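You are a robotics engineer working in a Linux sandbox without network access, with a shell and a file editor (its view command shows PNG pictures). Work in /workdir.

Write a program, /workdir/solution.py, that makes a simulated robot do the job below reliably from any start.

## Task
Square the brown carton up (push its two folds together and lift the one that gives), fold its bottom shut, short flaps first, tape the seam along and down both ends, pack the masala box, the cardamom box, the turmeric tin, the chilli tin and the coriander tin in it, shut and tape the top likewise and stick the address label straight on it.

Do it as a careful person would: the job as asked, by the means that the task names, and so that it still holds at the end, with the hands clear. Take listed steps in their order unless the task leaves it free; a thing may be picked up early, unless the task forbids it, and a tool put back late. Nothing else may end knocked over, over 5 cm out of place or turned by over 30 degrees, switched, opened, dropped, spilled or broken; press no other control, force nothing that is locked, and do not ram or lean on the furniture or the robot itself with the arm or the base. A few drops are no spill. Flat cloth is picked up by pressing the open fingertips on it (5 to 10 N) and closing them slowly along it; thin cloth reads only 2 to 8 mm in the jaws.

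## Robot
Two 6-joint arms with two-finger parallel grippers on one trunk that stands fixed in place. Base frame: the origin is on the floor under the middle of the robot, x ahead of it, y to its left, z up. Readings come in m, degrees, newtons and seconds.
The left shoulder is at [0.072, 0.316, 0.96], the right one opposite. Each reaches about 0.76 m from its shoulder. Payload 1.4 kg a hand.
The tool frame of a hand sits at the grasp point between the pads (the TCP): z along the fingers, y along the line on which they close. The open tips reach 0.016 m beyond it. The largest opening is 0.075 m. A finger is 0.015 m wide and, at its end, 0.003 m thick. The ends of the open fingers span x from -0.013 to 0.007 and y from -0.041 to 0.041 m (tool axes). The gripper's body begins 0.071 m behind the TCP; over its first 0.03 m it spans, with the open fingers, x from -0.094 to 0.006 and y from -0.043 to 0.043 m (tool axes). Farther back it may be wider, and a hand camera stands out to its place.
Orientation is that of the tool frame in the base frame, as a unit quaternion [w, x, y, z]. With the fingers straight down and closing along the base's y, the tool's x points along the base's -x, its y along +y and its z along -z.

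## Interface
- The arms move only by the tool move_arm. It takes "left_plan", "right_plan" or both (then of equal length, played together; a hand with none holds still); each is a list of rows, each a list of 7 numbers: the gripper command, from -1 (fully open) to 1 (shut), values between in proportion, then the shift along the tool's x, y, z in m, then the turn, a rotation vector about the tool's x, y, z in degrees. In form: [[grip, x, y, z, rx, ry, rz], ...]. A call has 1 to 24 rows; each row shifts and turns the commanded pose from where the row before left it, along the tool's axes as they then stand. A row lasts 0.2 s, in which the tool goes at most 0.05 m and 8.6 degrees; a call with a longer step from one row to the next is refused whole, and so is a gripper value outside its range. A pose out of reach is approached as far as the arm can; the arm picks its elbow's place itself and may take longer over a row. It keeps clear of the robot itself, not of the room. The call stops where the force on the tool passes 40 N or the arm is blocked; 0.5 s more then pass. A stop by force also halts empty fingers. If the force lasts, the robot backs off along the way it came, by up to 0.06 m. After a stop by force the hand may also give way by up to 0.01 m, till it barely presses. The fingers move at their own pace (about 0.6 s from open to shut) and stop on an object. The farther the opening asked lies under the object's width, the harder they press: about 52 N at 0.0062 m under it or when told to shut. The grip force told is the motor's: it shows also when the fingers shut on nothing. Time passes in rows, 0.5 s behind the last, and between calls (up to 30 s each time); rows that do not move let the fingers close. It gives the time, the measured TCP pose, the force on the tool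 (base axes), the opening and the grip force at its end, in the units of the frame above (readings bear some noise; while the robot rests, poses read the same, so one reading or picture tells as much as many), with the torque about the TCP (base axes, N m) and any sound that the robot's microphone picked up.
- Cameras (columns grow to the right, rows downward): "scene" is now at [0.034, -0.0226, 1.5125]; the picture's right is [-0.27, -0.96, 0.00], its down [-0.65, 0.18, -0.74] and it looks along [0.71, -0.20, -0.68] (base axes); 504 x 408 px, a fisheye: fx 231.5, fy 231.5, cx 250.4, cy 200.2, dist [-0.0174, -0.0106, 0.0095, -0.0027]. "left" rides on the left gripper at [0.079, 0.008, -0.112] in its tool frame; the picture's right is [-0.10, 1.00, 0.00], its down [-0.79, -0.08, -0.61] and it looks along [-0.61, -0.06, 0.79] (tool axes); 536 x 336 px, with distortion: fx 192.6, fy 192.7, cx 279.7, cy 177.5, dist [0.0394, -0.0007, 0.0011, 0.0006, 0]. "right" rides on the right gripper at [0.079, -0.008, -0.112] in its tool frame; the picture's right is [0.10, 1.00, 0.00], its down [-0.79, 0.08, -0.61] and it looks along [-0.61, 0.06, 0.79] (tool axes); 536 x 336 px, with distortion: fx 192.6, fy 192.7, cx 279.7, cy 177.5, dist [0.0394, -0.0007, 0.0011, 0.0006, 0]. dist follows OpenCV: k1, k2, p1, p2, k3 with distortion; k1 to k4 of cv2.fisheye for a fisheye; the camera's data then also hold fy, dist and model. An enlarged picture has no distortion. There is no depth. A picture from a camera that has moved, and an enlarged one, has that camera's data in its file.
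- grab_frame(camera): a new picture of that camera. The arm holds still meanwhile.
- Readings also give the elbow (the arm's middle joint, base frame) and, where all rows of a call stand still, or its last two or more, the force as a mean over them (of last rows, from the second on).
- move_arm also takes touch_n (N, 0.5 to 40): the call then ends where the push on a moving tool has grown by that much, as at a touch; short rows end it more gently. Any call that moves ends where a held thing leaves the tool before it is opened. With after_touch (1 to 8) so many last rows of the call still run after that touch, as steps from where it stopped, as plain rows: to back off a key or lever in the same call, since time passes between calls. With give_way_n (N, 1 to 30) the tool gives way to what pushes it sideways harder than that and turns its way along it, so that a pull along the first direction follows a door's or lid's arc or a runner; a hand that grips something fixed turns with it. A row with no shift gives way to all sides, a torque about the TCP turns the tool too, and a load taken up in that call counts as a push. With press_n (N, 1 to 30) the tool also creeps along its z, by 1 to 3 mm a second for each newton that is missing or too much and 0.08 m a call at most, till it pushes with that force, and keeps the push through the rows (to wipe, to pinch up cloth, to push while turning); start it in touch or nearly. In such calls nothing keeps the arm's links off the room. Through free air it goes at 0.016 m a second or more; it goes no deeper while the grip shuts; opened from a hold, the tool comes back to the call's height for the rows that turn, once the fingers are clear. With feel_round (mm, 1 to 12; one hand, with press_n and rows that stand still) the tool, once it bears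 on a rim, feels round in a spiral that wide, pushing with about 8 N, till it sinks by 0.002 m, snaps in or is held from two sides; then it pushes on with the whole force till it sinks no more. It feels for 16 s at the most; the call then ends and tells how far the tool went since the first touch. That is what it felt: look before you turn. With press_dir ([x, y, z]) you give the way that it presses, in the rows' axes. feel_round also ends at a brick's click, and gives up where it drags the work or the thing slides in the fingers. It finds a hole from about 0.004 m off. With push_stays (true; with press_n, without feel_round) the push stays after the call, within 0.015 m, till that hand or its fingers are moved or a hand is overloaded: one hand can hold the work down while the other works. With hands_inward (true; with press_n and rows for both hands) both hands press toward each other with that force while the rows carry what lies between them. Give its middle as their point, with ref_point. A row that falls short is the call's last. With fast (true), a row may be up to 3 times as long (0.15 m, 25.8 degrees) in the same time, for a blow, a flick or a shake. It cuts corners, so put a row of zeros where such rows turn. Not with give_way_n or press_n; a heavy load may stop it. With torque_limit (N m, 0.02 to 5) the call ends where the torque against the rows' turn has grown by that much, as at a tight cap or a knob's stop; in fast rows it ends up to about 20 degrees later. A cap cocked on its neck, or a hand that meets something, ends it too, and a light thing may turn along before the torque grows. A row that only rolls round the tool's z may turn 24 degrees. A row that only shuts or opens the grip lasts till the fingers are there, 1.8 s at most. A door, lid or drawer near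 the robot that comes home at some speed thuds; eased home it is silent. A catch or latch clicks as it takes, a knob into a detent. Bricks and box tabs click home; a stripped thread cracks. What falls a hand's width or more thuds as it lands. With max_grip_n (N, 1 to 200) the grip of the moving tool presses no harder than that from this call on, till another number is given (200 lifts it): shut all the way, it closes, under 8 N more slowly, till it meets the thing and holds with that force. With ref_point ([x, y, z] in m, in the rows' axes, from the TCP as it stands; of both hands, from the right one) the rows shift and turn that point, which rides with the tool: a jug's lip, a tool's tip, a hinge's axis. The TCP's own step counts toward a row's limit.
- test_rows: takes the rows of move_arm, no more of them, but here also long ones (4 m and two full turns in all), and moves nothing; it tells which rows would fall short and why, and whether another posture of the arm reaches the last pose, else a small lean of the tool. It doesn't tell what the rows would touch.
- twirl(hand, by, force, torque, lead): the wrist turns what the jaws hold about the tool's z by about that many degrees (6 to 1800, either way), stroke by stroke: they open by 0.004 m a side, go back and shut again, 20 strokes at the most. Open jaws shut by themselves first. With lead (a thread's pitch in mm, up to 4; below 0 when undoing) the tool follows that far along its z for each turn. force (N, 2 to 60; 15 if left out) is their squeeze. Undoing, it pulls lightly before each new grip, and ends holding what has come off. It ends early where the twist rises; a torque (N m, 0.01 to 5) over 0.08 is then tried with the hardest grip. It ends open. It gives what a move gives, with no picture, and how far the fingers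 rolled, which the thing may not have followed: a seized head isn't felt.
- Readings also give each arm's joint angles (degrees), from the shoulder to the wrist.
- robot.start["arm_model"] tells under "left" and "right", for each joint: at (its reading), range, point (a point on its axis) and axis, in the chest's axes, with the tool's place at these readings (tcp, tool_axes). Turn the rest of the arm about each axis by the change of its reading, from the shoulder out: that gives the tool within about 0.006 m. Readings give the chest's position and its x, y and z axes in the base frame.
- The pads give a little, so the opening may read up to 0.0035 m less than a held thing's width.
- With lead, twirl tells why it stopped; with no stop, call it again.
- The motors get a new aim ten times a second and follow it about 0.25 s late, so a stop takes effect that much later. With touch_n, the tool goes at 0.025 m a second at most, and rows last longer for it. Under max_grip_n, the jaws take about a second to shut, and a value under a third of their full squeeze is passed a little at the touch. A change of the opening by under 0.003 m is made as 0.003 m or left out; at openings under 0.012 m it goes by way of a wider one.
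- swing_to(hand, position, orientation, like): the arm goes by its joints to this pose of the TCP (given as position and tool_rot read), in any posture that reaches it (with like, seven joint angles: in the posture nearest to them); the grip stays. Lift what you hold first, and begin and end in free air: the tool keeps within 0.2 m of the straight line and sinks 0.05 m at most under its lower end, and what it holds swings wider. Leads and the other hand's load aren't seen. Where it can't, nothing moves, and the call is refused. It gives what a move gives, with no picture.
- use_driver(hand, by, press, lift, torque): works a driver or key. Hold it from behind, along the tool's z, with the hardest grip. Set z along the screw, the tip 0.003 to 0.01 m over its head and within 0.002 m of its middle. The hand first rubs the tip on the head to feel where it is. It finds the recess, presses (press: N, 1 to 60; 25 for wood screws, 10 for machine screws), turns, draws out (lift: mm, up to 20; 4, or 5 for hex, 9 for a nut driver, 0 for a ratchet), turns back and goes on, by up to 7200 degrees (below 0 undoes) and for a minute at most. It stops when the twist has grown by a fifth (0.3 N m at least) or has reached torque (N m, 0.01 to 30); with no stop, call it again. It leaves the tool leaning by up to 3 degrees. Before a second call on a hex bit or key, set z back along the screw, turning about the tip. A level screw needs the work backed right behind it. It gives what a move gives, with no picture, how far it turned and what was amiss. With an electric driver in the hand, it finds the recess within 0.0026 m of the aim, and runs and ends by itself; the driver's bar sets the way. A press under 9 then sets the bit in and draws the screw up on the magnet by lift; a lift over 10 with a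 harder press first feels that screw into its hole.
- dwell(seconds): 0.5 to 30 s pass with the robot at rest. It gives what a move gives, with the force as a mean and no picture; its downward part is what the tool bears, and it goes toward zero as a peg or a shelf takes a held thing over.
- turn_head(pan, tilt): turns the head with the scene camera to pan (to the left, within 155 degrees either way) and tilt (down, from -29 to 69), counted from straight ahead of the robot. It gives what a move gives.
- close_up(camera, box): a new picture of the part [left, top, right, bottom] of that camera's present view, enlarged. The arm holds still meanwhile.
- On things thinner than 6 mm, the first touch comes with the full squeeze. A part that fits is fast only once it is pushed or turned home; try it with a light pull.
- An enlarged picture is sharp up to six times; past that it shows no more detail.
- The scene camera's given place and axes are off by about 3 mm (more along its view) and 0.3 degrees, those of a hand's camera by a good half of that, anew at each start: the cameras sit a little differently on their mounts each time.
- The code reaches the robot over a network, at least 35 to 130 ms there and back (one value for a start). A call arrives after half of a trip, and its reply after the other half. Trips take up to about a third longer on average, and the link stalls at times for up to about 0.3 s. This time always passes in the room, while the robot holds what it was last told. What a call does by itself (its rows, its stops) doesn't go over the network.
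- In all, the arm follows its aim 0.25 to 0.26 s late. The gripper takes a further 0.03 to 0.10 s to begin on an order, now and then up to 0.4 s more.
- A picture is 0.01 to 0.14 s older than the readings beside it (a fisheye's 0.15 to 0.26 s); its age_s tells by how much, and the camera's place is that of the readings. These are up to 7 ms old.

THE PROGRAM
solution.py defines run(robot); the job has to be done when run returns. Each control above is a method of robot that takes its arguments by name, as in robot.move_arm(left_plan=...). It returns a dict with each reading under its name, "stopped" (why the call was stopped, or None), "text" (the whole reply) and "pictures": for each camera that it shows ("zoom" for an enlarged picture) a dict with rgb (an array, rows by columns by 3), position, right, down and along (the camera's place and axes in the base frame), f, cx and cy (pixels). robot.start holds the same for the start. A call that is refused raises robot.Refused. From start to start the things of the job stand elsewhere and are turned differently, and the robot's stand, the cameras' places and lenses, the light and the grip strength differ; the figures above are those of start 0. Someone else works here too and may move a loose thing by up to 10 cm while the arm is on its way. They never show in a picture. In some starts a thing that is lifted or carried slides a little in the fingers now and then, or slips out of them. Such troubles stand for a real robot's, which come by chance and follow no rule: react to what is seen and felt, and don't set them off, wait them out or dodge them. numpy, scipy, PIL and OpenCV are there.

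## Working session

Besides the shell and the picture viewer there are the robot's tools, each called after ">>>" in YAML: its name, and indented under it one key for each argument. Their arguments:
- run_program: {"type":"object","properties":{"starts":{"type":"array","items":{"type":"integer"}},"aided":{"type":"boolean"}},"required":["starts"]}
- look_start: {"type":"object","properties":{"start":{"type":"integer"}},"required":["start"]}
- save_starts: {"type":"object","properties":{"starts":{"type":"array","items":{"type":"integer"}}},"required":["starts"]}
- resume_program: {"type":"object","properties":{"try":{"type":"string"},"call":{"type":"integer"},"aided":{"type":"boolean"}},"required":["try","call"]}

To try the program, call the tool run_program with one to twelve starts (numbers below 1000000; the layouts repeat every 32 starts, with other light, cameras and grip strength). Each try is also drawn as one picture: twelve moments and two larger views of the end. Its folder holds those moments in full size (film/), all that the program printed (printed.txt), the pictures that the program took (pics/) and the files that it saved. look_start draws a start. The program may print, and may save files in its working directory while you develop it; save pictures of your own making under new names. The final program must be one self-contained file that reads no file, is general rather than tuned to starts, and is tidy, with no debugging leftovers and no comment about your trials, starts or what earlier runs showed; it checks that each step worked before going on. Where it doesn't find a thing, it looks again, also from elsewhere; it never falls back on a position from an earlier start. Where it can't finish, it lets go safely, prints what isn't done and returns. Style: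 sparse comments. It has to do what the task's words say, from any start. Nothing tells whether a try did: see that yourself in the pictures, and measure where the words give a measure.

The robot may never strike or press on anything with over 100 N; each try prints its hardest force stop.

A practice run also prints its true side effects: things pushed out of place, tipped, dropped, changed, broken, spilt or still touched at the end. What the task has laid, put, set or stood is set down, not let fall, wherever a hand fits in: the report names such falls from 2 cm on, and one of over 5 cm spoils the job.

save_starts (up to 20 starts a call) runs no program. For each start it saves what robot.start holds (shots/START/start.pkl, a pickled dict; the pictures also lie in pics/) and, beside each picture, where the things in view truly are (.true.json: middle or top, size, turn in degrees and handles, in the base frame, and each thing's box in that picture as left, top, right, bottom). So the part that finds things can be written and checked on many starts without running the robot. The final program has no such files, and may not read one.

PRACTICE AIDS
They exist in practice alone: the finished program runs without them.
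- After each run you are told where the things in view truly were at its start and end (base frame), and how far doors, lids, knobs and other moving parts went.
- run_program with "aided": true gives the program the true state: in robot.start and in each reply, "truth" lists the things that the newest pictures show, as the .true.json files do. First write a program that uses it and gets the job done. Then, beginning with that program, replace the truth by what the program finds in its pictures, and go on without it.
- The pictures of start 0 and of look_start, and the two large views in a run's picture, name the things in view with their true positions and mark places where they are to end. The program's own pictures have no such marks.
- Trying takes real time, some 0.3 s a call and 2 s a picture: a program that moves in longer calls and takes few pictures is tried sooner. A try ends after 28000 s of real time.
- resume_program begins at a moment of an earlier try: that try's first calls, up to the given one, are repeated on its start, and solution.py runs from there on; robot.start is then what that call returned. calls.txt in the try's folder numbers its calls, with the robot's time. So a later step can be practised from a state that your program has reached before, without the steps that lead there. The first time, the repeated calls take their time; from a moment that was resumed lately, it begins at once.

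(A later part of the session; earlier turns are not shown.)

View /tmp/a.png

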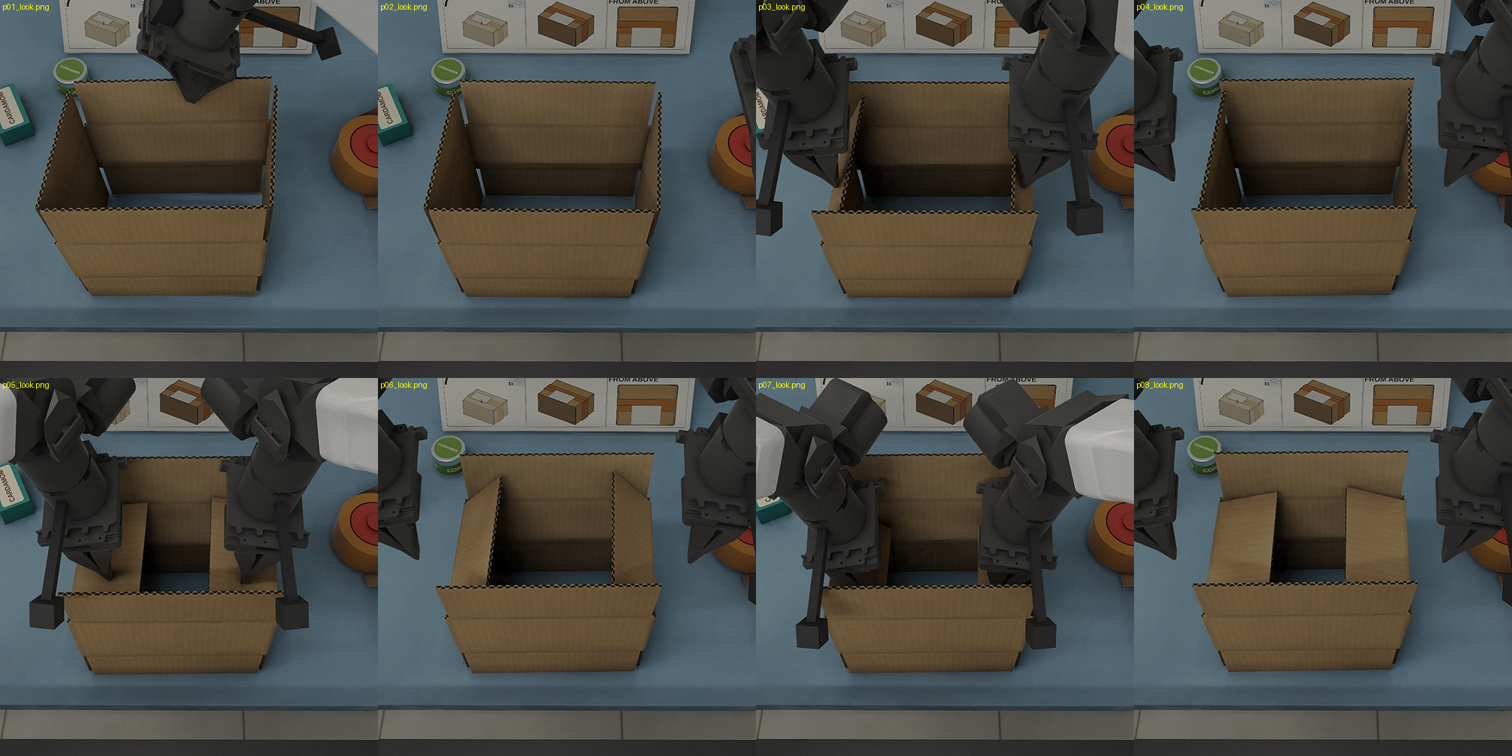

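```bash
cd /workdir; ls; ls dev; cat dev/base.py; cat dev/dbg.py; cat dev/mk.sh
```

```text
__pycache__
dev
mont.py
pics
runs
shots
solution.py
start0
base.py
calib0.py
dbg.py
e1.py
e10.py
e11.py
e12.py
e13.py
e2.py
e3.py
e4.py
e5.py
e6.py
e7.py
e8.py
e9.py
gunlib.py
kin.py
lay.py
mk.sh
off.py
ov.py
t1.py
t2.py
t3.py
t4.py
t5.py
import numpy as np
import cv2
from scipy.spatial.transform import Rotation as Rot
from scipy.optimize import least_squares

TABLE = 0.74
X, Y, Z = np.eye(3)
STIFFNESS = np.array([350.0, 350.0, 350.0, 10.0, 11.0, 10.0])


def vec(*a):
    return np.array(a, float)


def unit(v):
    v = np.asarray(v, float)
    return v / np.linalg.norm(v)


def rot(axis, deg):
    return Rot.from_rotvec(unit(axis) * np.radians(deg)).as_matrix()


def turn_between(Ra, Rb):
    return Rot.from_matrix(Ra.T @ Rb).as_rotvec(degrees=True)


def tool(z, x):
    """Tool frame with the fingers along z and the camera on the side of x."""
    z = unit(z)
    x = unit(np.asarray(x, float) - z * np.dot(x, z))
    return np.column_stack([x, np.cross(z, x), z])


def down(yaw=0.0):
    return rot(Z, yaw) @ tool(-Z, -X)


def wrap(a, period=360.0):
    return (a + period / 2) % period - period / 2


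class Chain:
    def __init__(self, model, chest):
        used = [0, 1, 3, 4, 5, 6]
        self.at = np.radians(np.array(model['at'])[used])
        self.limits = np.radians(np.array(model['range'])[used])
        self.points = np.array(model['point'])[used] + chest
        self.axes = np.array([unit(a) for a in np.array(model['axis'])[used]])
        self.cross = [np.cross(np.eye(3), a) for a in self.axes]
        self.tcp = np.array(model['tcp']) + chest
        self.R = Rot.from_matrix(np.array(model['tool_axes']).T).as_matrix()

    def fk(self, q):
        R, t, P, A = np.eye(3), np.zeros(3), [], []
        for i in range(6):
            P.append(R @ self.points[i] + t)
            A.append(R @ self.axes[i])
            a, K = q[i] - self.at[i], self.cross[i]
            r = np.eye(3) + np.sin(a) * K + (1 - np.cos(a)) * K @ K
            t = t + R @ (self.points[i] - r @ self.points[i])
            R = R @ r
        return R @ self.tcp + t, R @ self.R, np.array(P), np.array(A)

    def ik(self, p, R, q, steps=40):
        """Joint angles nearest to q, and their margin to the limits in degrees (below 0: out of reach)."""
        q = np.array(q, float)
        for _ in range(steps):
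            pc, Rc, P, A = self.fk(q)
            e = np.r_[p - pc, 0.2 * Rot.from_matrix(R @ Rc.T).as_rotvec()]
            if np.linalg.norm(e) < 2e-4:
                return q, np.degrees(np.minimum(q - self.limits[:, 0], self.limits[:, 1] - q).min())
            J = np.vstack([np.cross(A, pc - P).T, 0.2 * A.T])
            d = J.T @ np.linalg.solve(J @ J.T + 1e-4 * np.eye(6), e)
            q = q + d * min(1.0, 0.4 / np.abs(d).max())
        return q, -99.0


class Arm:
    def __init__(self, name, start):
        self.name = name
        self.side = 1 if name == 'left' else -1
        self.chain = Chain(start['arm_model'][name], np.array(start['chest position']))
        self.read(start)
        self.resync()
        self.grip = -1.0 if self.gap > 0.07 else 1.0

    def read(self, r):
        n = self.name
        w, x, y, z = r[n + '_tool_rot']
        self.p = np.array(r[n + '_position'])
        self.R = Rot.from_quat([x, y, z, w]).as_matrix()
        self.q = np.radians(np.array(r[n + '_joint angles'])[[0, 1, 3, 4, 5, 6]])
        self.force = np.array(r.get(n + '_mean force', r[n + '_contact_force']))
        self.torque = np.array(r[n + '_wrist_torque'])
        self.gap = r[n + '_finger_gap']
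        self.squeeze = r[n + '_gripper_force']

    def resync(self):
        self.cp, self.cR = self.p.copy(), self.R.copy()

    def loaded(self, p, R, force, at=None):
        """The command under which the soft arm rests at p, R while it pushes with that force."""
        q, _ = self.chain.ik(p, R, self.q)
        _, _, P, A = self.chain.fk(q)
        tau = np.cross(A, (p if at is None else at) - P) @ force
        return self.chain.fk(q + tau / STIFFNESS)[:2]


def opening(gap):
    return float(np.clip(1 - 2 * gap / 0.075, -1, 1))


class Body:
    def __init__(self, robot):
        self.robot = robot
        self.L, self.R = Arm('left', robot.start), Arm('right', robot.start)
        self.last = robot.start

    def take(self, r):
        if 'left_position' in r:
            self.L.read(r)
            self.R.read(r)
            self.last = r
        return r

    def move(self, paths, step=0.035, turn=7.5, rest=0, **options):
        """Plays waypoints (position, orientation, grip) of one or both arms, in step with each other."""
        rows = {a: [] for a in paths}
        now = {a: (a.cp, a.cR, a.grip) for a in paths}
        for k in range(max(len(w) for w in paths.values())):
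            goal = {}
            for a, way in paths.items():
                w = list(way[min(k, len(way) - 1)]) + [None, None]
                goal[a] = tuple(now[a][i] if w[i] is None else w[i] for i in range(3))
            n = max(1, *(int(np.ceil(max(np.linalg.norm(goal[a][0] - now[a][0]) / step,
                                         np.linalg.norm(turn_between(now[a][1], goal[a][1])) / turn) - 1e-6))
                         for a in paths))
            for a in paths:
                (p0, R0, _), (p1, R1, g) = now[a], goal[a]
                d = turn_between(R0, R1) / n
                for i in range(n):
                    Ri = R0 @ Rot.from_rotvec(d * i, degrees=True).as_matrix()
                    rows[a].append([float(v) for v in (g, *(Ri.T @ (p1 - p0) / n), *d)])
            now = goal
        for a in paths:
            rows[a] += [[float(now[a][2])] + [0.0] * 6] * rest
        total = len(next(iter(rows.values())))
        size = int(np.ceil(total / np.ceil(total / 24)))
        for i in range(0, total, size):
            r = self.take(self.robot.move_arm(**{a.name + '_plan': rows[a][i:i + size] for a in paths}, **options))
            why = r['stopped'] or next((k for k in r if 'out of reach' in k), None)
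            if why:
                for a in paths:
                    a.resync()
                    a.grip = rows[a][i][0]
                return why
        for a in paths:
            a.cp, a.cR, a.grip = np.array(now[a][0]), np.array(now[a][1]), now[a][2]
        return None

    def go(self, arm, p=None, R=None, grip=None, **options):
        return self.move({arm: [(p, R, grip)]}, **options)

    def arc(self, arm, p, R, n=10):
        """Waypoints to a pose along a straight line in the joints."""
        q0, _ = arm.chain.ik(arm.cp, arm.cR, arm.q)
        q1, _ = solve(arm, p, R)
        return [arm.chain.fk(q0 + (q1 - q0) * i / n)[:2] for i in range(1, n)] + [(p, R)]

    def head(self, pan, tilt):
        self.take(self.robot.turn_head(pan=pan, tilt=tilt))

    def frame(self, camera):
        return View(self.robot.grab_frame(camera=camera)['pictures'][camera])


def solve(arm, p, R):
    heading = -arm.side * np.arctan2(p[1] - 0.3 * arm.side, p[0] - 0.06)
    best = (None, -1e9)
    for j4, j6 in ((30, 0), (30, 80), (30, -80), (-20, 0)):
        q, m = arm.chain.ik(p, R, np.r_[heading, np.radians([35, 80, j4, 90, j6])])
        if m > best[1]:
            best = (q, m)
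        if m > 0:
            break
    return best


class View:
    def __init__(self, pic):
        self.rgb = np.asarray(pic['rgb'])
        self.o = np.array(pic['position'], float)
        self.R = Rot.from_matrix(np.column_stack([pic['right'], pic['down'], pic['along']])).as_matrix()
        self.K = np.array([[pic['f'], 0, pic['cx']], [0, pic.get('fy', pic['f']), pic['cy']], [0, 0, 1.0]])
        self.fisheye = pic.get('model') == 'fisheye'
        self.dist = np.array(pic.get('dist', np.zeros(5)), float)

    def project(self, points):
        c = (np.asarray(points, float) - self.o) @ self.R
        flat = c.reshape(-1, 3)
        k = self.dist
        if self.fisheye:
            r = np.hypot(flat[:, 0], flat[:, 1]) + 1e-12
            t = np.arctan2(r, flat[:, 2])
            s = t * (1 + k[0] * t ** 2 + k[1] * t ** 4 + k[2] * t ** 6 + k[3] * t ** 8) / r
            u, v = flat[:, 0] * s, flat[:, 1] * s
        else:
            x, y = (flat[:, :2] / np.maximum(flat[:, 2:], 1e-3)).T
            r2 = np.minimum(x * x + y * y, 9.0)
            s = 1 + k[0] * r2 + k[1] * r2 ** 2
            u = x * s + 2 * k[2] * x * y + k[3] * (r2 + 2 * x * x)
            v = y * s + k[2] * (r2 + 2 * y * y) + 2 * k[3] * x * y
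        uv = np.stack([u * self.K[0, 0] + self.K[0, 2], v * self.K[1, 1] + self.K[1, 2]], -1)
        return uv.reshape(c.shape[:-1] + (2,))

    def rays(self, uv):
        uv = np.asarray(uv, float)
        undo = cv2.fisheye.undistortPoints if self.fisheye else cv2.undistortPoints
        n = undo(uv.reshape(-1, 1, 2), self.K, self.dist).reshape(-1, 2)
        return (np.c_[n, np.ones(len(n))] @ self.R.T).reshape(uv.shape[:-1] + (3,))

    def on_plane(self, uv, z):
        d = self.rays(uv)
        return self.o + d * (z - self.o[2]) / d[..., 2:]

# ---- development helpers ----
from PIL import Image
import pickle, time
np.set_printoptions(precision=4, suppress=True, linewidth=200)
NPIC = [0]
def save(v, name):
    NPIC[0] += 1
    Image.fromarray(v.rgb if hasattr(v, 'rgb') else v).save('p%02d_%s.png' % (NPIC[0], name))
    if hasattr(v, 'rgb'):
        pickle.dump(v.__dict__, open('p%02d_%s.pkl' % (NPIC[0], name), 'wb'))
def zoomat(b, p, half, name, cam='scene', view=None):
    v = view or getattr(b, 'sceneview', None) if cam == 'scene' else view
    if v is None:
        v = b.frame(cam)
        if cam == 'scene': b.sceneview = v
    u = v.project(p)
    h, w = v.rgb.shape[:2]
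    u = np.clip(u, half, [w - half, h - half])
    r = b.robot.close_up(camera=cam, box=[float(u[0] - half), float(u[1] - half), float(u[0] + half), float(u[1] + half)])
    b.truth = r.get('truth')
    z = View(r['pictures']['zoom']); save(z, name); return z
def st(b, tag, *arms):
    for a in arms or (b.L, b.R):
        print(tag, a.name[0], 't', b.last['t'], 'p', a.p, 'e', (1000 * (a.p - a.cp)).round(1), turn_between(a.cR, a.R).round(1), 'F', a.force, 'gap', a.gap, a.squeeze, b.last['stopped'] or '', b.last.get('sound', '') or '')
def tr(b, *keys, truth=None):
    T = truth or b.last.get('truth') or []
    out = []
    for t in T:
        n = t['name'].replace('brown carton ', '')
        if 'now' in t and (not keys or 'now' in keys):
            out.append('%s=%.0f' % (''.join(w[0] for w in n.split()), t['now']))
        elif any(k == t['name'] for k in keys):
            out.append('%s %s yaw %s tilt %s' % (n, t.get('centre', t.get('top')), t.get('yaw'), t.get('tilt')))
    print('   truth:', '; '.join(sorted(out)))
def thing(b, name):
    for t in b.last.get('truth') or []:
        if t['name'] == name: return t
_take = Body.take
_KNOWN = ('stopped', 'text', 't', 'truth', 'pictures', 'chest', 'head pan', '_position', '_tool_rot', '_contact_force', '_mean force', '_wrist_torque', '_finger_gap', '_gripper_force', '_joint angles', '_elbow', 'joints allow')
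NCALL = [0]
def _logtake(self, r):
    for k in r:
        if k != 't' and not any(s in k for s in _KNOWN if s != 't'):
            print('   [t=%s] %s: %s' % (r.get('t'), k, r[k]))
    if r.get('stopped'): print('   [t=%s] STOP %s' % (r.get('t'), r['stopped']))
    return _take(self, r)
Body.take = _logtake
JLOG = []
_move = Body.move
def _logmove(self, paths, *a, **k):
    r = _move(self, paths, *a, **k)
    if not r:
        for arm in paths:
            qc, _ = arm.chain.ik(arm.cp, arm.cR, arm.q)
            p, _, P, A = arm.chain.fk(arm.q)
            tau = np.cross(A, p - P) @ arm.force + A @ arm.torque
            JLOG.append((arm.name, self.last['t'], arm.q.copy(), qc - arm.q, tau))
        pickle.dump(JLOG, open('jlog.pkl', 'wb'))
    return r
Body.move = _logmove
_KNOWN += ('stops so far',)
def peek(b, p, half=70, name='look', *more):
    zoomat(b, np.array(p), half, name)
    if b.truth:
        b.last['truth'] = b.truth
        tr(b, 'now', 'brown carton', *more)
#!/bin/bash
cd /workdir/dev; cat base.py dbg.py "$@" > /workdir/solution.py; python3 -m py_compile /workdir/solution.py
```

```bash
cd /workdir; cat dev/e13.py; echo ------; cat dev/e10.py; echo -----; cat dev/gunlib.py; echo ----; cat dev/e7.py; echo ----; cat dev/off.py; tail -20 runs/024_start28/calls.txt
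```

```text
def run(robot):
    b = Body(robot); L, R = b.L, b.R
    s = 30
    def Rg(F):
        z = F @ rot(Z, s) @ X; return tool(z, -np.cross(F @ Z, z))
    R0 = Rg(rot(Y, 25)); g = vec(0.298, 0.03, 0.897)
    b.move({R: [(vec(0.26, -0.1, 1.02),)], L: [(vec(0.33, 0.36, 1.0), down())]})
    b.move({R: b.arc(R, g - 0.06 * R0[:, 2], R0)}); b.go(R, grip=-0.3)
    b.go(R, g, step=0.01)
    b.go(R, grip=1)
    b.go(R, g + 0.13 * Z, Rg(rot(Y, 45)), step=0.015)
    e = vec(0.35 + 0.079, 0.0, 0.984)
    b.move({R: b.arc(R, e + 0.04 * Z, Rg(rot(Y, 88)))}, step=0.015, turn=4)
    b.go(R, e, step=0.008); peek(b, (0.35, 0.0, 0.9))
    b.go(R, grip=0); b.go(R, R.cp + vec(0, -0.03, 0.05)); b.move({R: b.arc(R, vec(0.3, -0.2, 1.02), down())}); peek(b, (0.35, 0.0, 0.9))
    def hinge(name):
        t = thing(b, 'brown carton %s bottom flap' % name); print(t); return np.array(t['pivot'])
    hr, hl = hinge('right'), hinge('left')
    u = unit(hl - hr); w = np.cross(u, Z)
    def tip(arm, a, r=0.056):
        h, d = (hl, -u) if arm is L else (hr, u)
        Rt = rot(w, -12 * arm.side) @ rot(Y, -8) @ down(np.degrees(np.arctan2(w[1], w[0])))
        a = np.radians(a)
        return h + r * (np.sin(a) * d + np.cos(a) * Z) + 0.008 * (np.sin(a) * Z - np.cos(a) * d) - 0.014 * Rt[:, 2] - 0.02 * w, Rt, 1
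    b.move({a: [(tip(a, -30)[0] + 0.04 * Z - 0.02 * Y * -a.side, tip(a, -30)[1], 1), tip(a, -30)] for a in (L, R)}, step=0.02)
    for top in (45, 90, 140):
        b.move({k: [tip(k, a) for a in np.linspace(-15, top, top // 12)] for k in (L, R)}, step=0.015, rest=2); st(b, top); peek(b, (0.35, 0.0, 0.9))
        b.move({k: [tip(k, a) for a in np.linspace(top, -20, 6)] for k in (L, R)}, step=0.015); peek(b, (0.35, 0.0, 0.9))
------
def run(robot):
    b = Body(robot); L, R = b.L, b.R
    b.head(0, 58)
    x = 0.405
    RL = rot(X, -40) @ rot(Y, -5) @ down(); RR = rot(X, 8) @ rot(Y, -5) @ down()
    l = vec(x, 0.212, 0.751)
    b.move({L: [(l + 0.1 * Z, RL, 1), (l + 0.024 * Z,)], R: [(vec(x, -0.199, 0.86), RR, 1), (vec(x, -0.199, 0.775),)]})
    b.move({L: [(l,)], R: [(vec(x, -0.199, 0.757),)]}, step=0.005)
    b.go(R, R.cp + 0.02 * Y, step=0.008); tr(b, 'now', 'brown carton')
    def ang():
        w = thing(b, 'brown carton left wall') or thing(b, 'brown carton right wall')
        return w and w['now']
    def hold(F): return [L.loaded(l, RL, -F * Y - (8 + 0.3 * F) * Z)]
    tip = R.cp.copy()
    b.move({R: [R.loaded(tip, RR, 8 * Y)], L: hold(8)}, step=0.005, turn=2)
    tip[1] = R.p[1]
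    for F in (12, 18, 22, 26, 30):
        b.move({R: [R.loaded(tip + 0.025 * Z, RR, F * Y)], L: hold(F)}, step=0.005, turn=2, rest=1)
        print(F, 'R', R.p[1:], R.force[1:], 'L', L.p[1:], L.force[1:], ang(), thing(b, 'brown carton')['foot_top_z'])
        if ang() > 5: break
    def fold(th):
        a = np.radians(th); return tip + vec(0, 0.15 * (1 - np.cos(a)), 0.15 * np.sin(a) - 0.005)
    for th in (25, 45, 70, 85):
        b.move({R: [R.loaded(fold(th), RR, 5 * Y)], L: hold(5)}, step=0.008, turn=3, rest=1)
        print(th, 'R', R.p[1:], R.force[1:], 'L', L.p[1:], L.force[1:], ang(), thing(b, 'brown carton')['foot_top_z'])
    b.move({R: [(fold(60), RR), (fold(40),), (fold(20) - 0.02 * Y,)], L: hold(2)}, step=0.01); tr(b, 'now', 'brown carton')
    zoomat(b, vec(0.4, 0.05, 0.8), 70, 'free'); tr(b, 'now', 'brown carton', truth=b.truth)
    c = thing(b, 'brown carton')['centre']; th0 = ang()
    B = vec(x, c[1] - 0.11, 0.7435)
    RF = rot(X, 15) @ rot(Y, -10) @ down()
    def corner(th):
        a = np.radians(th); return B + vec(0, -0.15 * np.cos(a) - 0.002, 0.15 * np.sin(a) + 0.003)
    def hook(th, dz=0.0):
        return corner(th) - 0.0045 * RF[:, 2] + 0.02 * RF[:, 1] + dz * Z
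    b.move({R: [(R.cp + 0.08 * Z,), (hook(th0, 0.03) - 0.01 * Y, RF, opening(0.04)), (hook(th0) - 0.01 * Y,)]}, step=0.015)
    for th in (45, 65, 85):
        b.move({R: [R.loaded(hook(th), RF, 3 * Y - (th - 45) / 8 * Z)], L: hold(3)}, step=0.008, turn=3, rest=1)
        print(th, 'R', R.p[1:], R.force[1:], 'L', L.p[1:], L.force[1:], ang(), thing(b, 'brown carton')['centre'])
    b.move({L: [(l + vec(0, 0.04, 0.04), RL), (l + vec(0, 0.12, 0.18),)]}); tr(b, 'now', 'brown carton')
    for th in (105, 125, 145):
        b.move({R: [R.loaded(hook(th), RF, 2 * Y - 5 * Z)]}, step=0.008, turn=3, rest=1)
        zoomat(b, vec(0.4, 0.1, 0.8), 70, 'over'); b.last['truth'] = b.truth
        print(th, 'R', R.p[1:], R.force[1:], ang(), thing(b, 'brown carton')['centre'])
    b.move({R: [(hook(120), RF), (hook(95, 0.005),), (hook(75, 0.01),), (hook(75, 0.06) - 0.15 * Y,)]}, step=0.01)
    zoomat(b, vec(0.4, 0.05, 0.8), 70, 'free'); tr(b, 'now', 'brown carton', truth=b.truth)
-----
ROLLER = vec(0.1425, -0.0505, 0)
def gunR(t, g):
    fw = -Z * np.cos(np.radians(g)) - t * np.sin(np.radians(g)); tr = -t * np.cos(np.radians(g)) + Z * np.sin(np.radians(g))
    return np.column_stack([fw, tr, np.cross(fw, tr)])
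def names(T): return [t['name'] for t in T or []]
----
def run(robot):
    b = Body(robot); L, R = b.L, b.R
    g = thing(b, 'red tape gun'); print(g)
    c = np.array(g['centre']); G = rot(Z, g['yaw'])
    h = c + G @ vec(-0.085, -0.0178, -0.003); Rg = down(g['yaw'])
    b.head(0, 55)
    b.move({R: [(h + vec(0, 0, 0.12), Rg, -0.6), (h,)]}); b.go(R, grip=1)
    b.go(R, R.cp + 0.08 * Z, step=0.02)
    b.move({R: [(vec(0.36, -0.15, 0.85), down(92)), (vec(0.36, -0.15, 0.778),)]}, step=0.02)
    b.go(R, grip=-0.6); b.go(R, R.cp + 0.1 * Z)
    b.go(R, R=down(0)); g = thing(b, 'red tape gun'); print(g)
    c = np.array(g['centre']); G = rot(Z, g['yaw'])
    GP, GR = vec(-0.047, -0.0178, -0.004), tool(-Z, X)
    h = c + G @ GP
    b.move({R: [(h + 0.1 * Z, G @ GR), (h - 0.003 * Z,)]}); b.go(R, grip=1); st(b, 'regrasp', R)
    b.go(R, R.cp + 0.12 * Z, step=0.02)
    t = rot(Z, 100) @ X
    def pose(r, gam):
        G = gunR(t, gam); return r + G @ (GP - ROLLER), G @ GR
    r0 = vec(0.46, -0.12, 0.753 + 0.012)
    b.move({R: b.arc(R, *pose(r0 + 0.08 * Z, 20))}, rest=3); st(b, 'up', R); print(thing(b, 'red tape gun'))
    b.move({L: [(vec(0.34, 0.16, 0.85), rot(X, -25) @ down(), 1), (vec(0.34, 0.16, 0.765),)]})
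    b.move({L: [L.loaded(vec(0.34, 0.16, 0.765), L.cR, -15 * Z)]}); st(b, 'pin', L)
    zoomat(b, r0 + 0.1 * Z, 70, 'above')
    for dz in (0.04, 0.02, 0.0, -0.02, -0.04):
        b.move({R: [pose(r0 + dz * Z, 20)]}, step=0.008, rest=2); st(b, dz, R)
    zoomat(b, r0, 30, 'down'); print(names(b.truth))
    for s in (0.03, 0.06, 0.09, 0.12, 0.16):
        b.move({R: [pose(r0 - 0.04 * Z + s * t, 20)]}, step=0.008, rest=2); st(b, s, R); print(R.torque)
        if s in (0.06, 0.16): zoomat(b, r0 + s * t / 2, 40, 'roll')
    print(names(b.truth)); tr(b, 'brown carton', 'red tape gun')
----
import sys; sys.path.insert(0,'/workdir/dev')
from base import *
import pickle
np.set_printoptions(precision=3, suppress=True, linewidth=200)
S=pickle.load(open('/workdir/shots/4/start.pkl','rb'))
L,R=Arm('left',S),Arm('right',S)
def loadview(f):
    v=View.__new__(View); v.__dict__.update(pickle.load(open(f,'rb'))); return v
def chk(a,p,Rm,tag=''):
    q,m=solve(a,np.array(p,float),Rm); print(tag,a.name,np.array(p),np.degrees(q).round(0),round(m,1)); return m
38 77.1 s move_arm
39 77.1 s grab_frame
40 77.2 s close_up
41 78.3 s move_arm
42 79.3 s move_arm
43 83.9 s move_arm
44 83.9 s close_up
45 87.1 s move_arm
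46 89.0 s move_arm
47 89.1 s close_up
48 91.1 s move_arm
49 91.2 s close_up
50 94.9 s move_arm
51 95.0 s close_up
52 97.9 s move_arm
53 97.9 s close_up
54 103.3 s move_arm
55 103.3 s close_up
56 107.2 s move_arm
57 107.3 s close_up
```

View /workdir/start0/pics/000_scene.png

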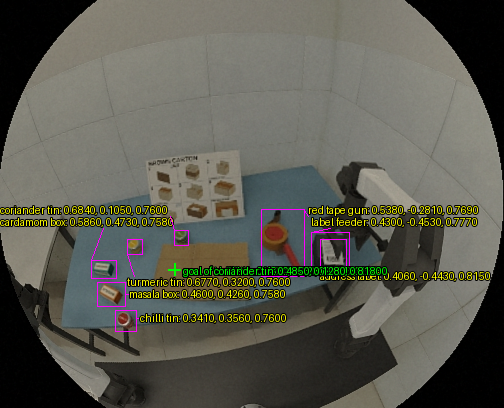

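```bash
cd /workdir; cat shots/28/pics/000_scene.true.json | python3 -c "
import json,sys
d=json.load(sys.stdin)
for t in (d if isinstance(d,list) else d.get('things',d)): print(t)
"; cat runs/024_start28/printed.txt; ls runs/024_start28 runs/024_start28/* | head -80; ls pics
```

```text
{'name': 'brown carton', 'centre': [0.415, 0.075, 0.742], 'size': [0.22, 0.101, 0.004], 'yaw': -90.0, 'tilt': 0, 'foot_top_z': [0.74, 0.743]}
{'name': 'masala box', 'centre': [0.49, 0.444, 0.758], 'size': [0.085, 0.048, 0.036], 'yaw': -144.0, 'tilt': 0, 'foot_top_z': [0.74, 0.776], 'box': [119, 236, 136, 253]}
{'name': 'brown carton inside', 'top': [0.37, 0.075, 0.818], 'size': [0.208, 0.138], 'yaw': -90.0}
{'name': 'cardamom box', 'centre': [0.553, 0.277, 0.758], 'size': [0.085, 0.048, 0.036], 'yaw': 27.0, 'tilt': 0, 'foot_top_z': [0.74, 0.776], 'box': [155, 213, 175, 237]}
{'name': 'turmeric tin', 'centre': [0.27, 0.364, 0.76], 'size': [0.054, 0.054, 0.041], 'yaw': -55.0, 'tilt': 0, 'foot_top_z': [0.74, 0.781], 'box': [126, 282, 146, 302]}
{'name': 'chilli tin', 'centre': [0.374, 0.37, 0.76], 'size': [0.054, 0.054, 0.041], 'yaw': 18.0, 'tilt': 0, 'foot_top_z': [0.74, 0.781], 'box': [129, 256, 146, 275]}
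{'name': 'coriander tin', 'centre': [0.624, 0.187, 0.76], 'size': [0.054, 0.054, 0.041], 'yaw': -115.0, 'tilt': 0, 'foot_top_z': [0.74, 0.781], 'box': [181, 200, 194, 217]}
{'name': 'address label', 'centre': [0.405, -0.43, 0.815], 'size': [0.076, 0.114, 0.0], 'yaw': -90.0, 'tilt': 0, 'foot_top_z': [0.814, 0.816], 'box': [339, 220, 368, 249]}
{'name': 'label feeder', 'centre': [0.431, -0.43, 0.777], 'size': [0.12, 0.118, 0.075], 'yaw': -90.0, 'tilt': 0, 'foot_top_z': [0.74, 0.815], 'box': [326, 215, 369, 251]}
{'name': 'red tape gun', 'centre': [0.438, -0.281, 0.769], 'size': [0.307, 0.125, 0.058], 'yaw': 2.0, 'tilt': 0, 'foot_top_z': [0.74, 0.798], 'handles': [[0.346, -0.302, 0.769]], 'box': [290, 199, 333, 276]}
{'name': 'brown carton left bottom flap', 'centre': [0.33, 0.11, 0.748], 'handles': [[0.3, 0.086, 0.749]], 'moves': 'turns', 'axis': [0.0, -1.0, 0.03], 'pivot': [0.368, 0.11, 0.748], 'now': 0.0, 'shut_open': [90.0, 0.0], 'box': [184, 263, 228, 290]}
{'name': 'brown carton left wall', 'centre': [0.415, 0.11, 0.748], 'moves': 'turns', 'axis': [-1.0, 0.0, 0.0], 'pivot': [0.415, 0.035, 0.749], 'now': 2.0, 'shut_open': [90.0, 0.0], 'box': [184, 241, 227, 270]}
{'name': 'brown carton front bottom flap', 'centre': [0.326, 0.075, 0.742], 'handles': [[0.296, 0.111, 0.742]], 'moves': 'turns', 'axis': [0.0, 1.0, 0.0], 'pivot': [0.364, 0.075, 0.742], 'now': 0.0, 'shut_open': [90.0, 0.0], 'box': [185, 266, 245, 291]}
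{'name': 'brown carton left top flap', 'centre': [0.5, 0.11, 0.748], 'handles': [[0.53, 0.11, 0.748]], 'moves': 'turns', 'axis': [0.0, 1.0, -0.03], 'pivot': [0.462, 0.11, 0.748], 'now': 0.0, 'shut_open': [90.0, 0.0], 'box': [187, 225, 226, 246]}
{'name': 'brown carton right bottom flap', 'centre': [0.33, -0.11, 0.744], 'handles': [[0.3, -0.086, 0.744]], 'moves': 'turns', 'axis': [0.0, 1.0, -0.03], 'pivot': [0.368, -0.11, 0.744], 'now': -0.0, 'shut_open': [90.0, 0.0]}
{'name': 'brown carton front top flap', 'centre': [0.504, 0.075, 0.742], 'handles': [[0.534, 0.075, 0.742]], 'moves': 'turns', 'axis': [0.0, -1.0, 0.0], 'pivot': [0.466, 0.075, 0.742], 'now': 0.0, 'shut_open': [90.0, 0.0]}
   truth: bbf=-2; brown carton [0.27, 0.025, 0.872] yaw -91.0 tilt 90; btf=0; bw=95; fbf=1; lbf=-0; lw=85; rbf=-0; rw=85
   truth: bbf=-4; brown carton [0.27, 0.022, 0.866] yaw -90.0 tilt 90; bw=95; fbf=1; lbf=0; lw=85; rbf=-0; rtf=-0; rw=85
{'name': 'brown carton right bottom flap', 'centre': [0.345, -0.096, 0.951], 'handles': [[0.321, -0.094, 0.981]], 'moves': 'turns', 'axis': [-1.0, 0.09, 0.0], 'pivot': [0.345, -0.096, 0.913], 'now': -0.0, 'shut_open': [90.0, 0.0]}
{'name': 'brown carton left bottom flap', 'centre': [0.347, 0.127, 0.951], 'handles': [[0.371, 0.125, 0.981]], 'moves': 'turns', 'axis': [1.0, -0.09, 0.0], 'pivot': [0.347, 0.127, 0.913], 'now': 0.0, 'shut_open': [90.0, 0.0]}
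45 l t 89.0 p [0.3213 0.1086 0.9707] e [-3.5 12.5 -1.1] [-3.   0.4  1.7] F [-2.23  6.85  2.49] gap 0.0 44.9  
45 r t 89.0 p [ 0.3176 -0.0775  0.9753] e [ -5.7 -12.7   3.5] [ 1.8  0.5 -1.4] F [-2.24 -6.87  2.02] gap 0.0 44.7  
   truth: bbf=-4; brown carton [0.268, 0.017, 0.866] yaw -90.0 tilt 90; bw=95; fbf=1; lbf=23; ltf=-0; lw=85; rbf=22; rw=85
   truth: bbf=-4; brown carton [0.273, 0.016, 0.866] yaw -89.0 tilt 90; fbf=1; lbf=8; ltf=-0; lw=85; rbf=8; rtf=-0; rw=85
90 l t 94.9 p [0.3198 0.0821 0.9381] e [-4.8  8.   3.5] [-1.3  1.   0.7] F [ 0.22  4.64 11.97] gap 0.0 44.6  
90 r t 94.9 p [ 0.3145 -0.0526  0.9411] e [-9.  -9.9  6.5] [ 1.1  1.8 -1. ] F [-0.36 -2.74  5.69] gap 0.0 44.3  
   truth: bbf=-5; brown carton [0.271, 0.015, 0.866] yaw -89.0 tilt 90; bw=93; fbf=-3; lbf=80; ltf=-0; lw=87; rbf=79; rw=87
   truth: bbf=-5; brown carton [0.276, 0.015, 0.866] yaw -89.0 tilt 90; fbf=-1; lbf=41; ltf=-0; lw=87; rbf=40; rtf=-0; rw=87
140 l t 103.3 p [0.3237 0.0829 0.8921] e [-1.  -5.   3.3] [ 1.   0.4 -0.7] F [-0.51 -1.43  4.16] gap 0.0 44.7  
140 r t 103.3 p [ 0.3195 -0.052   0.8969] e [-3.9  4.6  8.1] [-1.6  0.6  0.2] F [-0.51  1.55  3.69] gap 0.0 44.4  
   truth: brown carton [0.275, 0.015, 0.866] yaw -89.0 tilt 90; bw=93; fbf=-2; lbf=133; ltf=-0; lw=87; rbf=133; rtf=-0; rw=87
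   truth: bbf=-5; brown carton [0.278, 0.015, 0.866] yaw -89.0 tilt 90; fbf=-2; lbf=71; ltf=-0; lw=87; rbf=71; rtf=-0; rw=87
runs/024_start28/calls.txt
runs/024_start28/film.png
runs/024_start28/jlog.pkl
runs/024_start28/p01_look.pkl
runs/024_start28/p01_look.png
runs/024_start28/p02_look.pkl
runs/024_start28/p02_look.png
runs/024_start28/p03_look.pkl
runs/024_start28/p03_look.png
runs/024_start28/p04_look.pkl
runs/024_start28/p04_look.png
runs/024_start28/p05_look.pkl
runs/024_start28/p05_look.png
runs/024_start28/p06_look.pkl
runs/024_start28/p06_look.png
runs/024_start28/p07_look.pkl
runs/024_start28/p07_look.png
runs/024_start28/p08_look.pkl
runs/024_start28/p08_look.png
runs/024_start28/printed.txt
runs/024_start28/solution.py

runs/024_start28:
calls.txt
film
film.png
jlog.pkl
p01_look.pkl
p01_look.png
p02_look.pkl
p02_look.png
p03_look.pkl
p03_look.png
p04_look.pkl
p04_look.png
p05_look.pkl
p05_look.png
p06_look.pkl
p06_look.png
p07_look.pkl
p07_look.png
p08_look.pkl
p08_look.png
pics
printed.txt
solution.py

runs/024_start28/film:
00_54s.png
01_60s.png
02_66s.png
03_71s.png
04_77s.png
05_77s.png
06_77s.png
07_84s.png
08_89s.png
09_95s.png
10_103s.png
11_107s.png

runs/024_start28/pics:
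053_scene.json
053_scene.png
054_zoom.json
054_zoom.png
059_zoom.json
059_zoom.png
063_zoom.json
063_zoom.png
065_zoom.json
065_zoom.png
068_zoom.json
068_zoom.png
070_zoom.json
070_zoom.png
073_zoom.json
073_zoom.png
075_zoom.json
075_zoom.png
```

```bash
cd /workdir; python3 mont.py /tmp/m.png 2 runs/024_start28/p02_look.png runs/024_start28/p08_look.png; cat mont.py; cat runs/024_start28/calls.txt | head -5; ls runs
```

```text
import sys
from PIL import Image, ImageDraw
out=sys.argv[1]; n=int(sys.argv[2]); fs=sys.argv[3:]
ims=[Image.open(f).convert('RGB') for f in fs]
w=max(i.width for i in ims); h=max(i.height for i in ims)
W=Image.new('RGB',(w*n,h*((len(ims)+n-1)//n)))
for i,im in enumerate(ims):
    ImageDraw.Draw(im).text((3,3),fs[i].split('/')[-1],fill=(255,255,0))
    W.paste(im,(i%n*w,i//n*h))
W.save(out)
1 1.1 s turn_head
2 3.7 s move_arm
3 5.3 s move_arm
4 6.5 s move_arm
5 8.2 s move_arm
003_start1
004_start4
005_start4
006_start4
007_start4
008_start4
009_start4
010_start4
011_start28
012_start28
013_start28
014_start28
015_start28
016_start28
017_start28
018_start28
019_start28
020_start28
021_start28
022_start28
023_start28
024_start28
```

View /tmp/m.png

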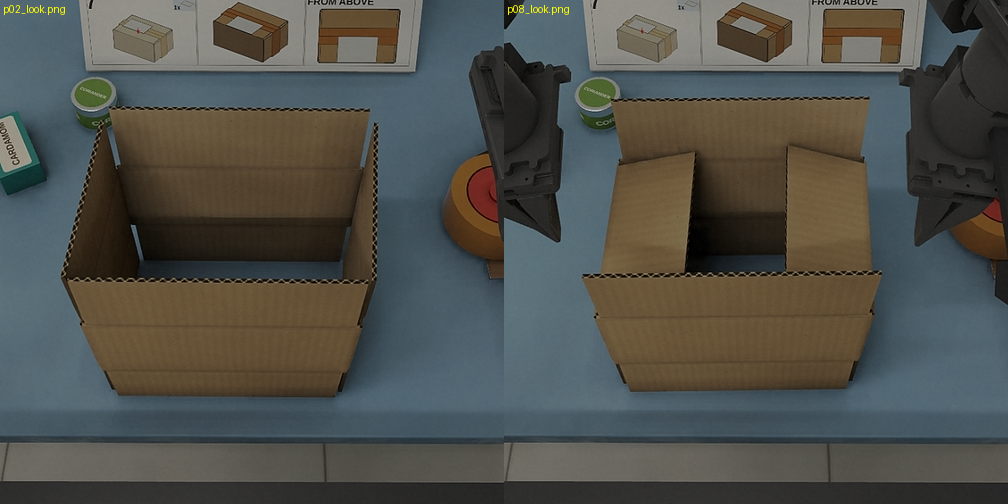

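```bash
cd /workdir; ls runs/003_start1 runs/004_start4 runs/005_start4 runs/006_start4 runs/007_start4 runs/009_start4 runs/010_start4 runs/01[1-8]_start28 | grep -v pkl | grep -E "png|:" | tr '\n' ' '
```

```text
runs/003_start1: runs/004_start4: card.png card_a.png card_b.png card_c.png card_d.png carton.png feeder.png film.png gun.png runs/005_start4: film.png runs/006_start4: film.png p01_gunz.png p02_gunz.png p03_r.png p04_rz.png p05_r.png p06_rz.png p07_r.png p08_rz.png p09_r.png p10_rz.png p11_r.png p12_rz.png runs/007_start4: film.png p01_L.png p02_R.png p03_arc.png p04_arc.png p05_arc.png p06_arc.png p07_arc.png p08_arc.png p09_free.png p10_free.png runs/009_start4: film.png p01_top.png p02_topc.png p03_side.png p04_side.png runs/010_start4: film.png p01_L.png p02_R.png p03_arc.png p04_arc.png p05_arc.png p06_arc.png p07_arc.png p08_arc.png p09_free.png p10_free.png runs/011_start28: film.png p01_L.png p02_R.png p03_arc.png p04_arc.png p05_arc.png p06_arc.png p07_arc.png p08_arc.png p09_arc.png p10_free.png p11_free.png runs/012_start28: film.png p01_arc.png p02_arc.png p03_arc.png p04_arc.png runs/013_start28: film.png p01_arc.png p02_arc.png p03_arc.png p04_arc.png runs/014_start28: film.png p01_arc.png p02_arc.png p03_arc.png p04_arc.png p05_arc.png p06_arc.png p07_free.png p08_free.png p09_free.png runs/015_start28: film.png p01_gun0.png p02_gun0.png p03_up.png p04_roller.png p05_roller.png p06_roller.png p07_hand.png runs/016_start28: film.png p01_above.png p02_down.png p03_roll.png p04_roll.png runs/017_start28: film.png p01_roll.png runs/018_start28: film.png p01_left.png p02_right.png p03_roll.png p04_roll.png 
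```

```bash
cd /workdir; python3 mont.py /tmp/m.png 3 runs/004_start4/card.png runs/004_start4/gun.png runs/006_start4/p04_rz.png runs/015_start28/p04_roller.png runs/015_start28/p05_roller.png runs/015_start28/p06_roller.png
```

```text
(no output)
```

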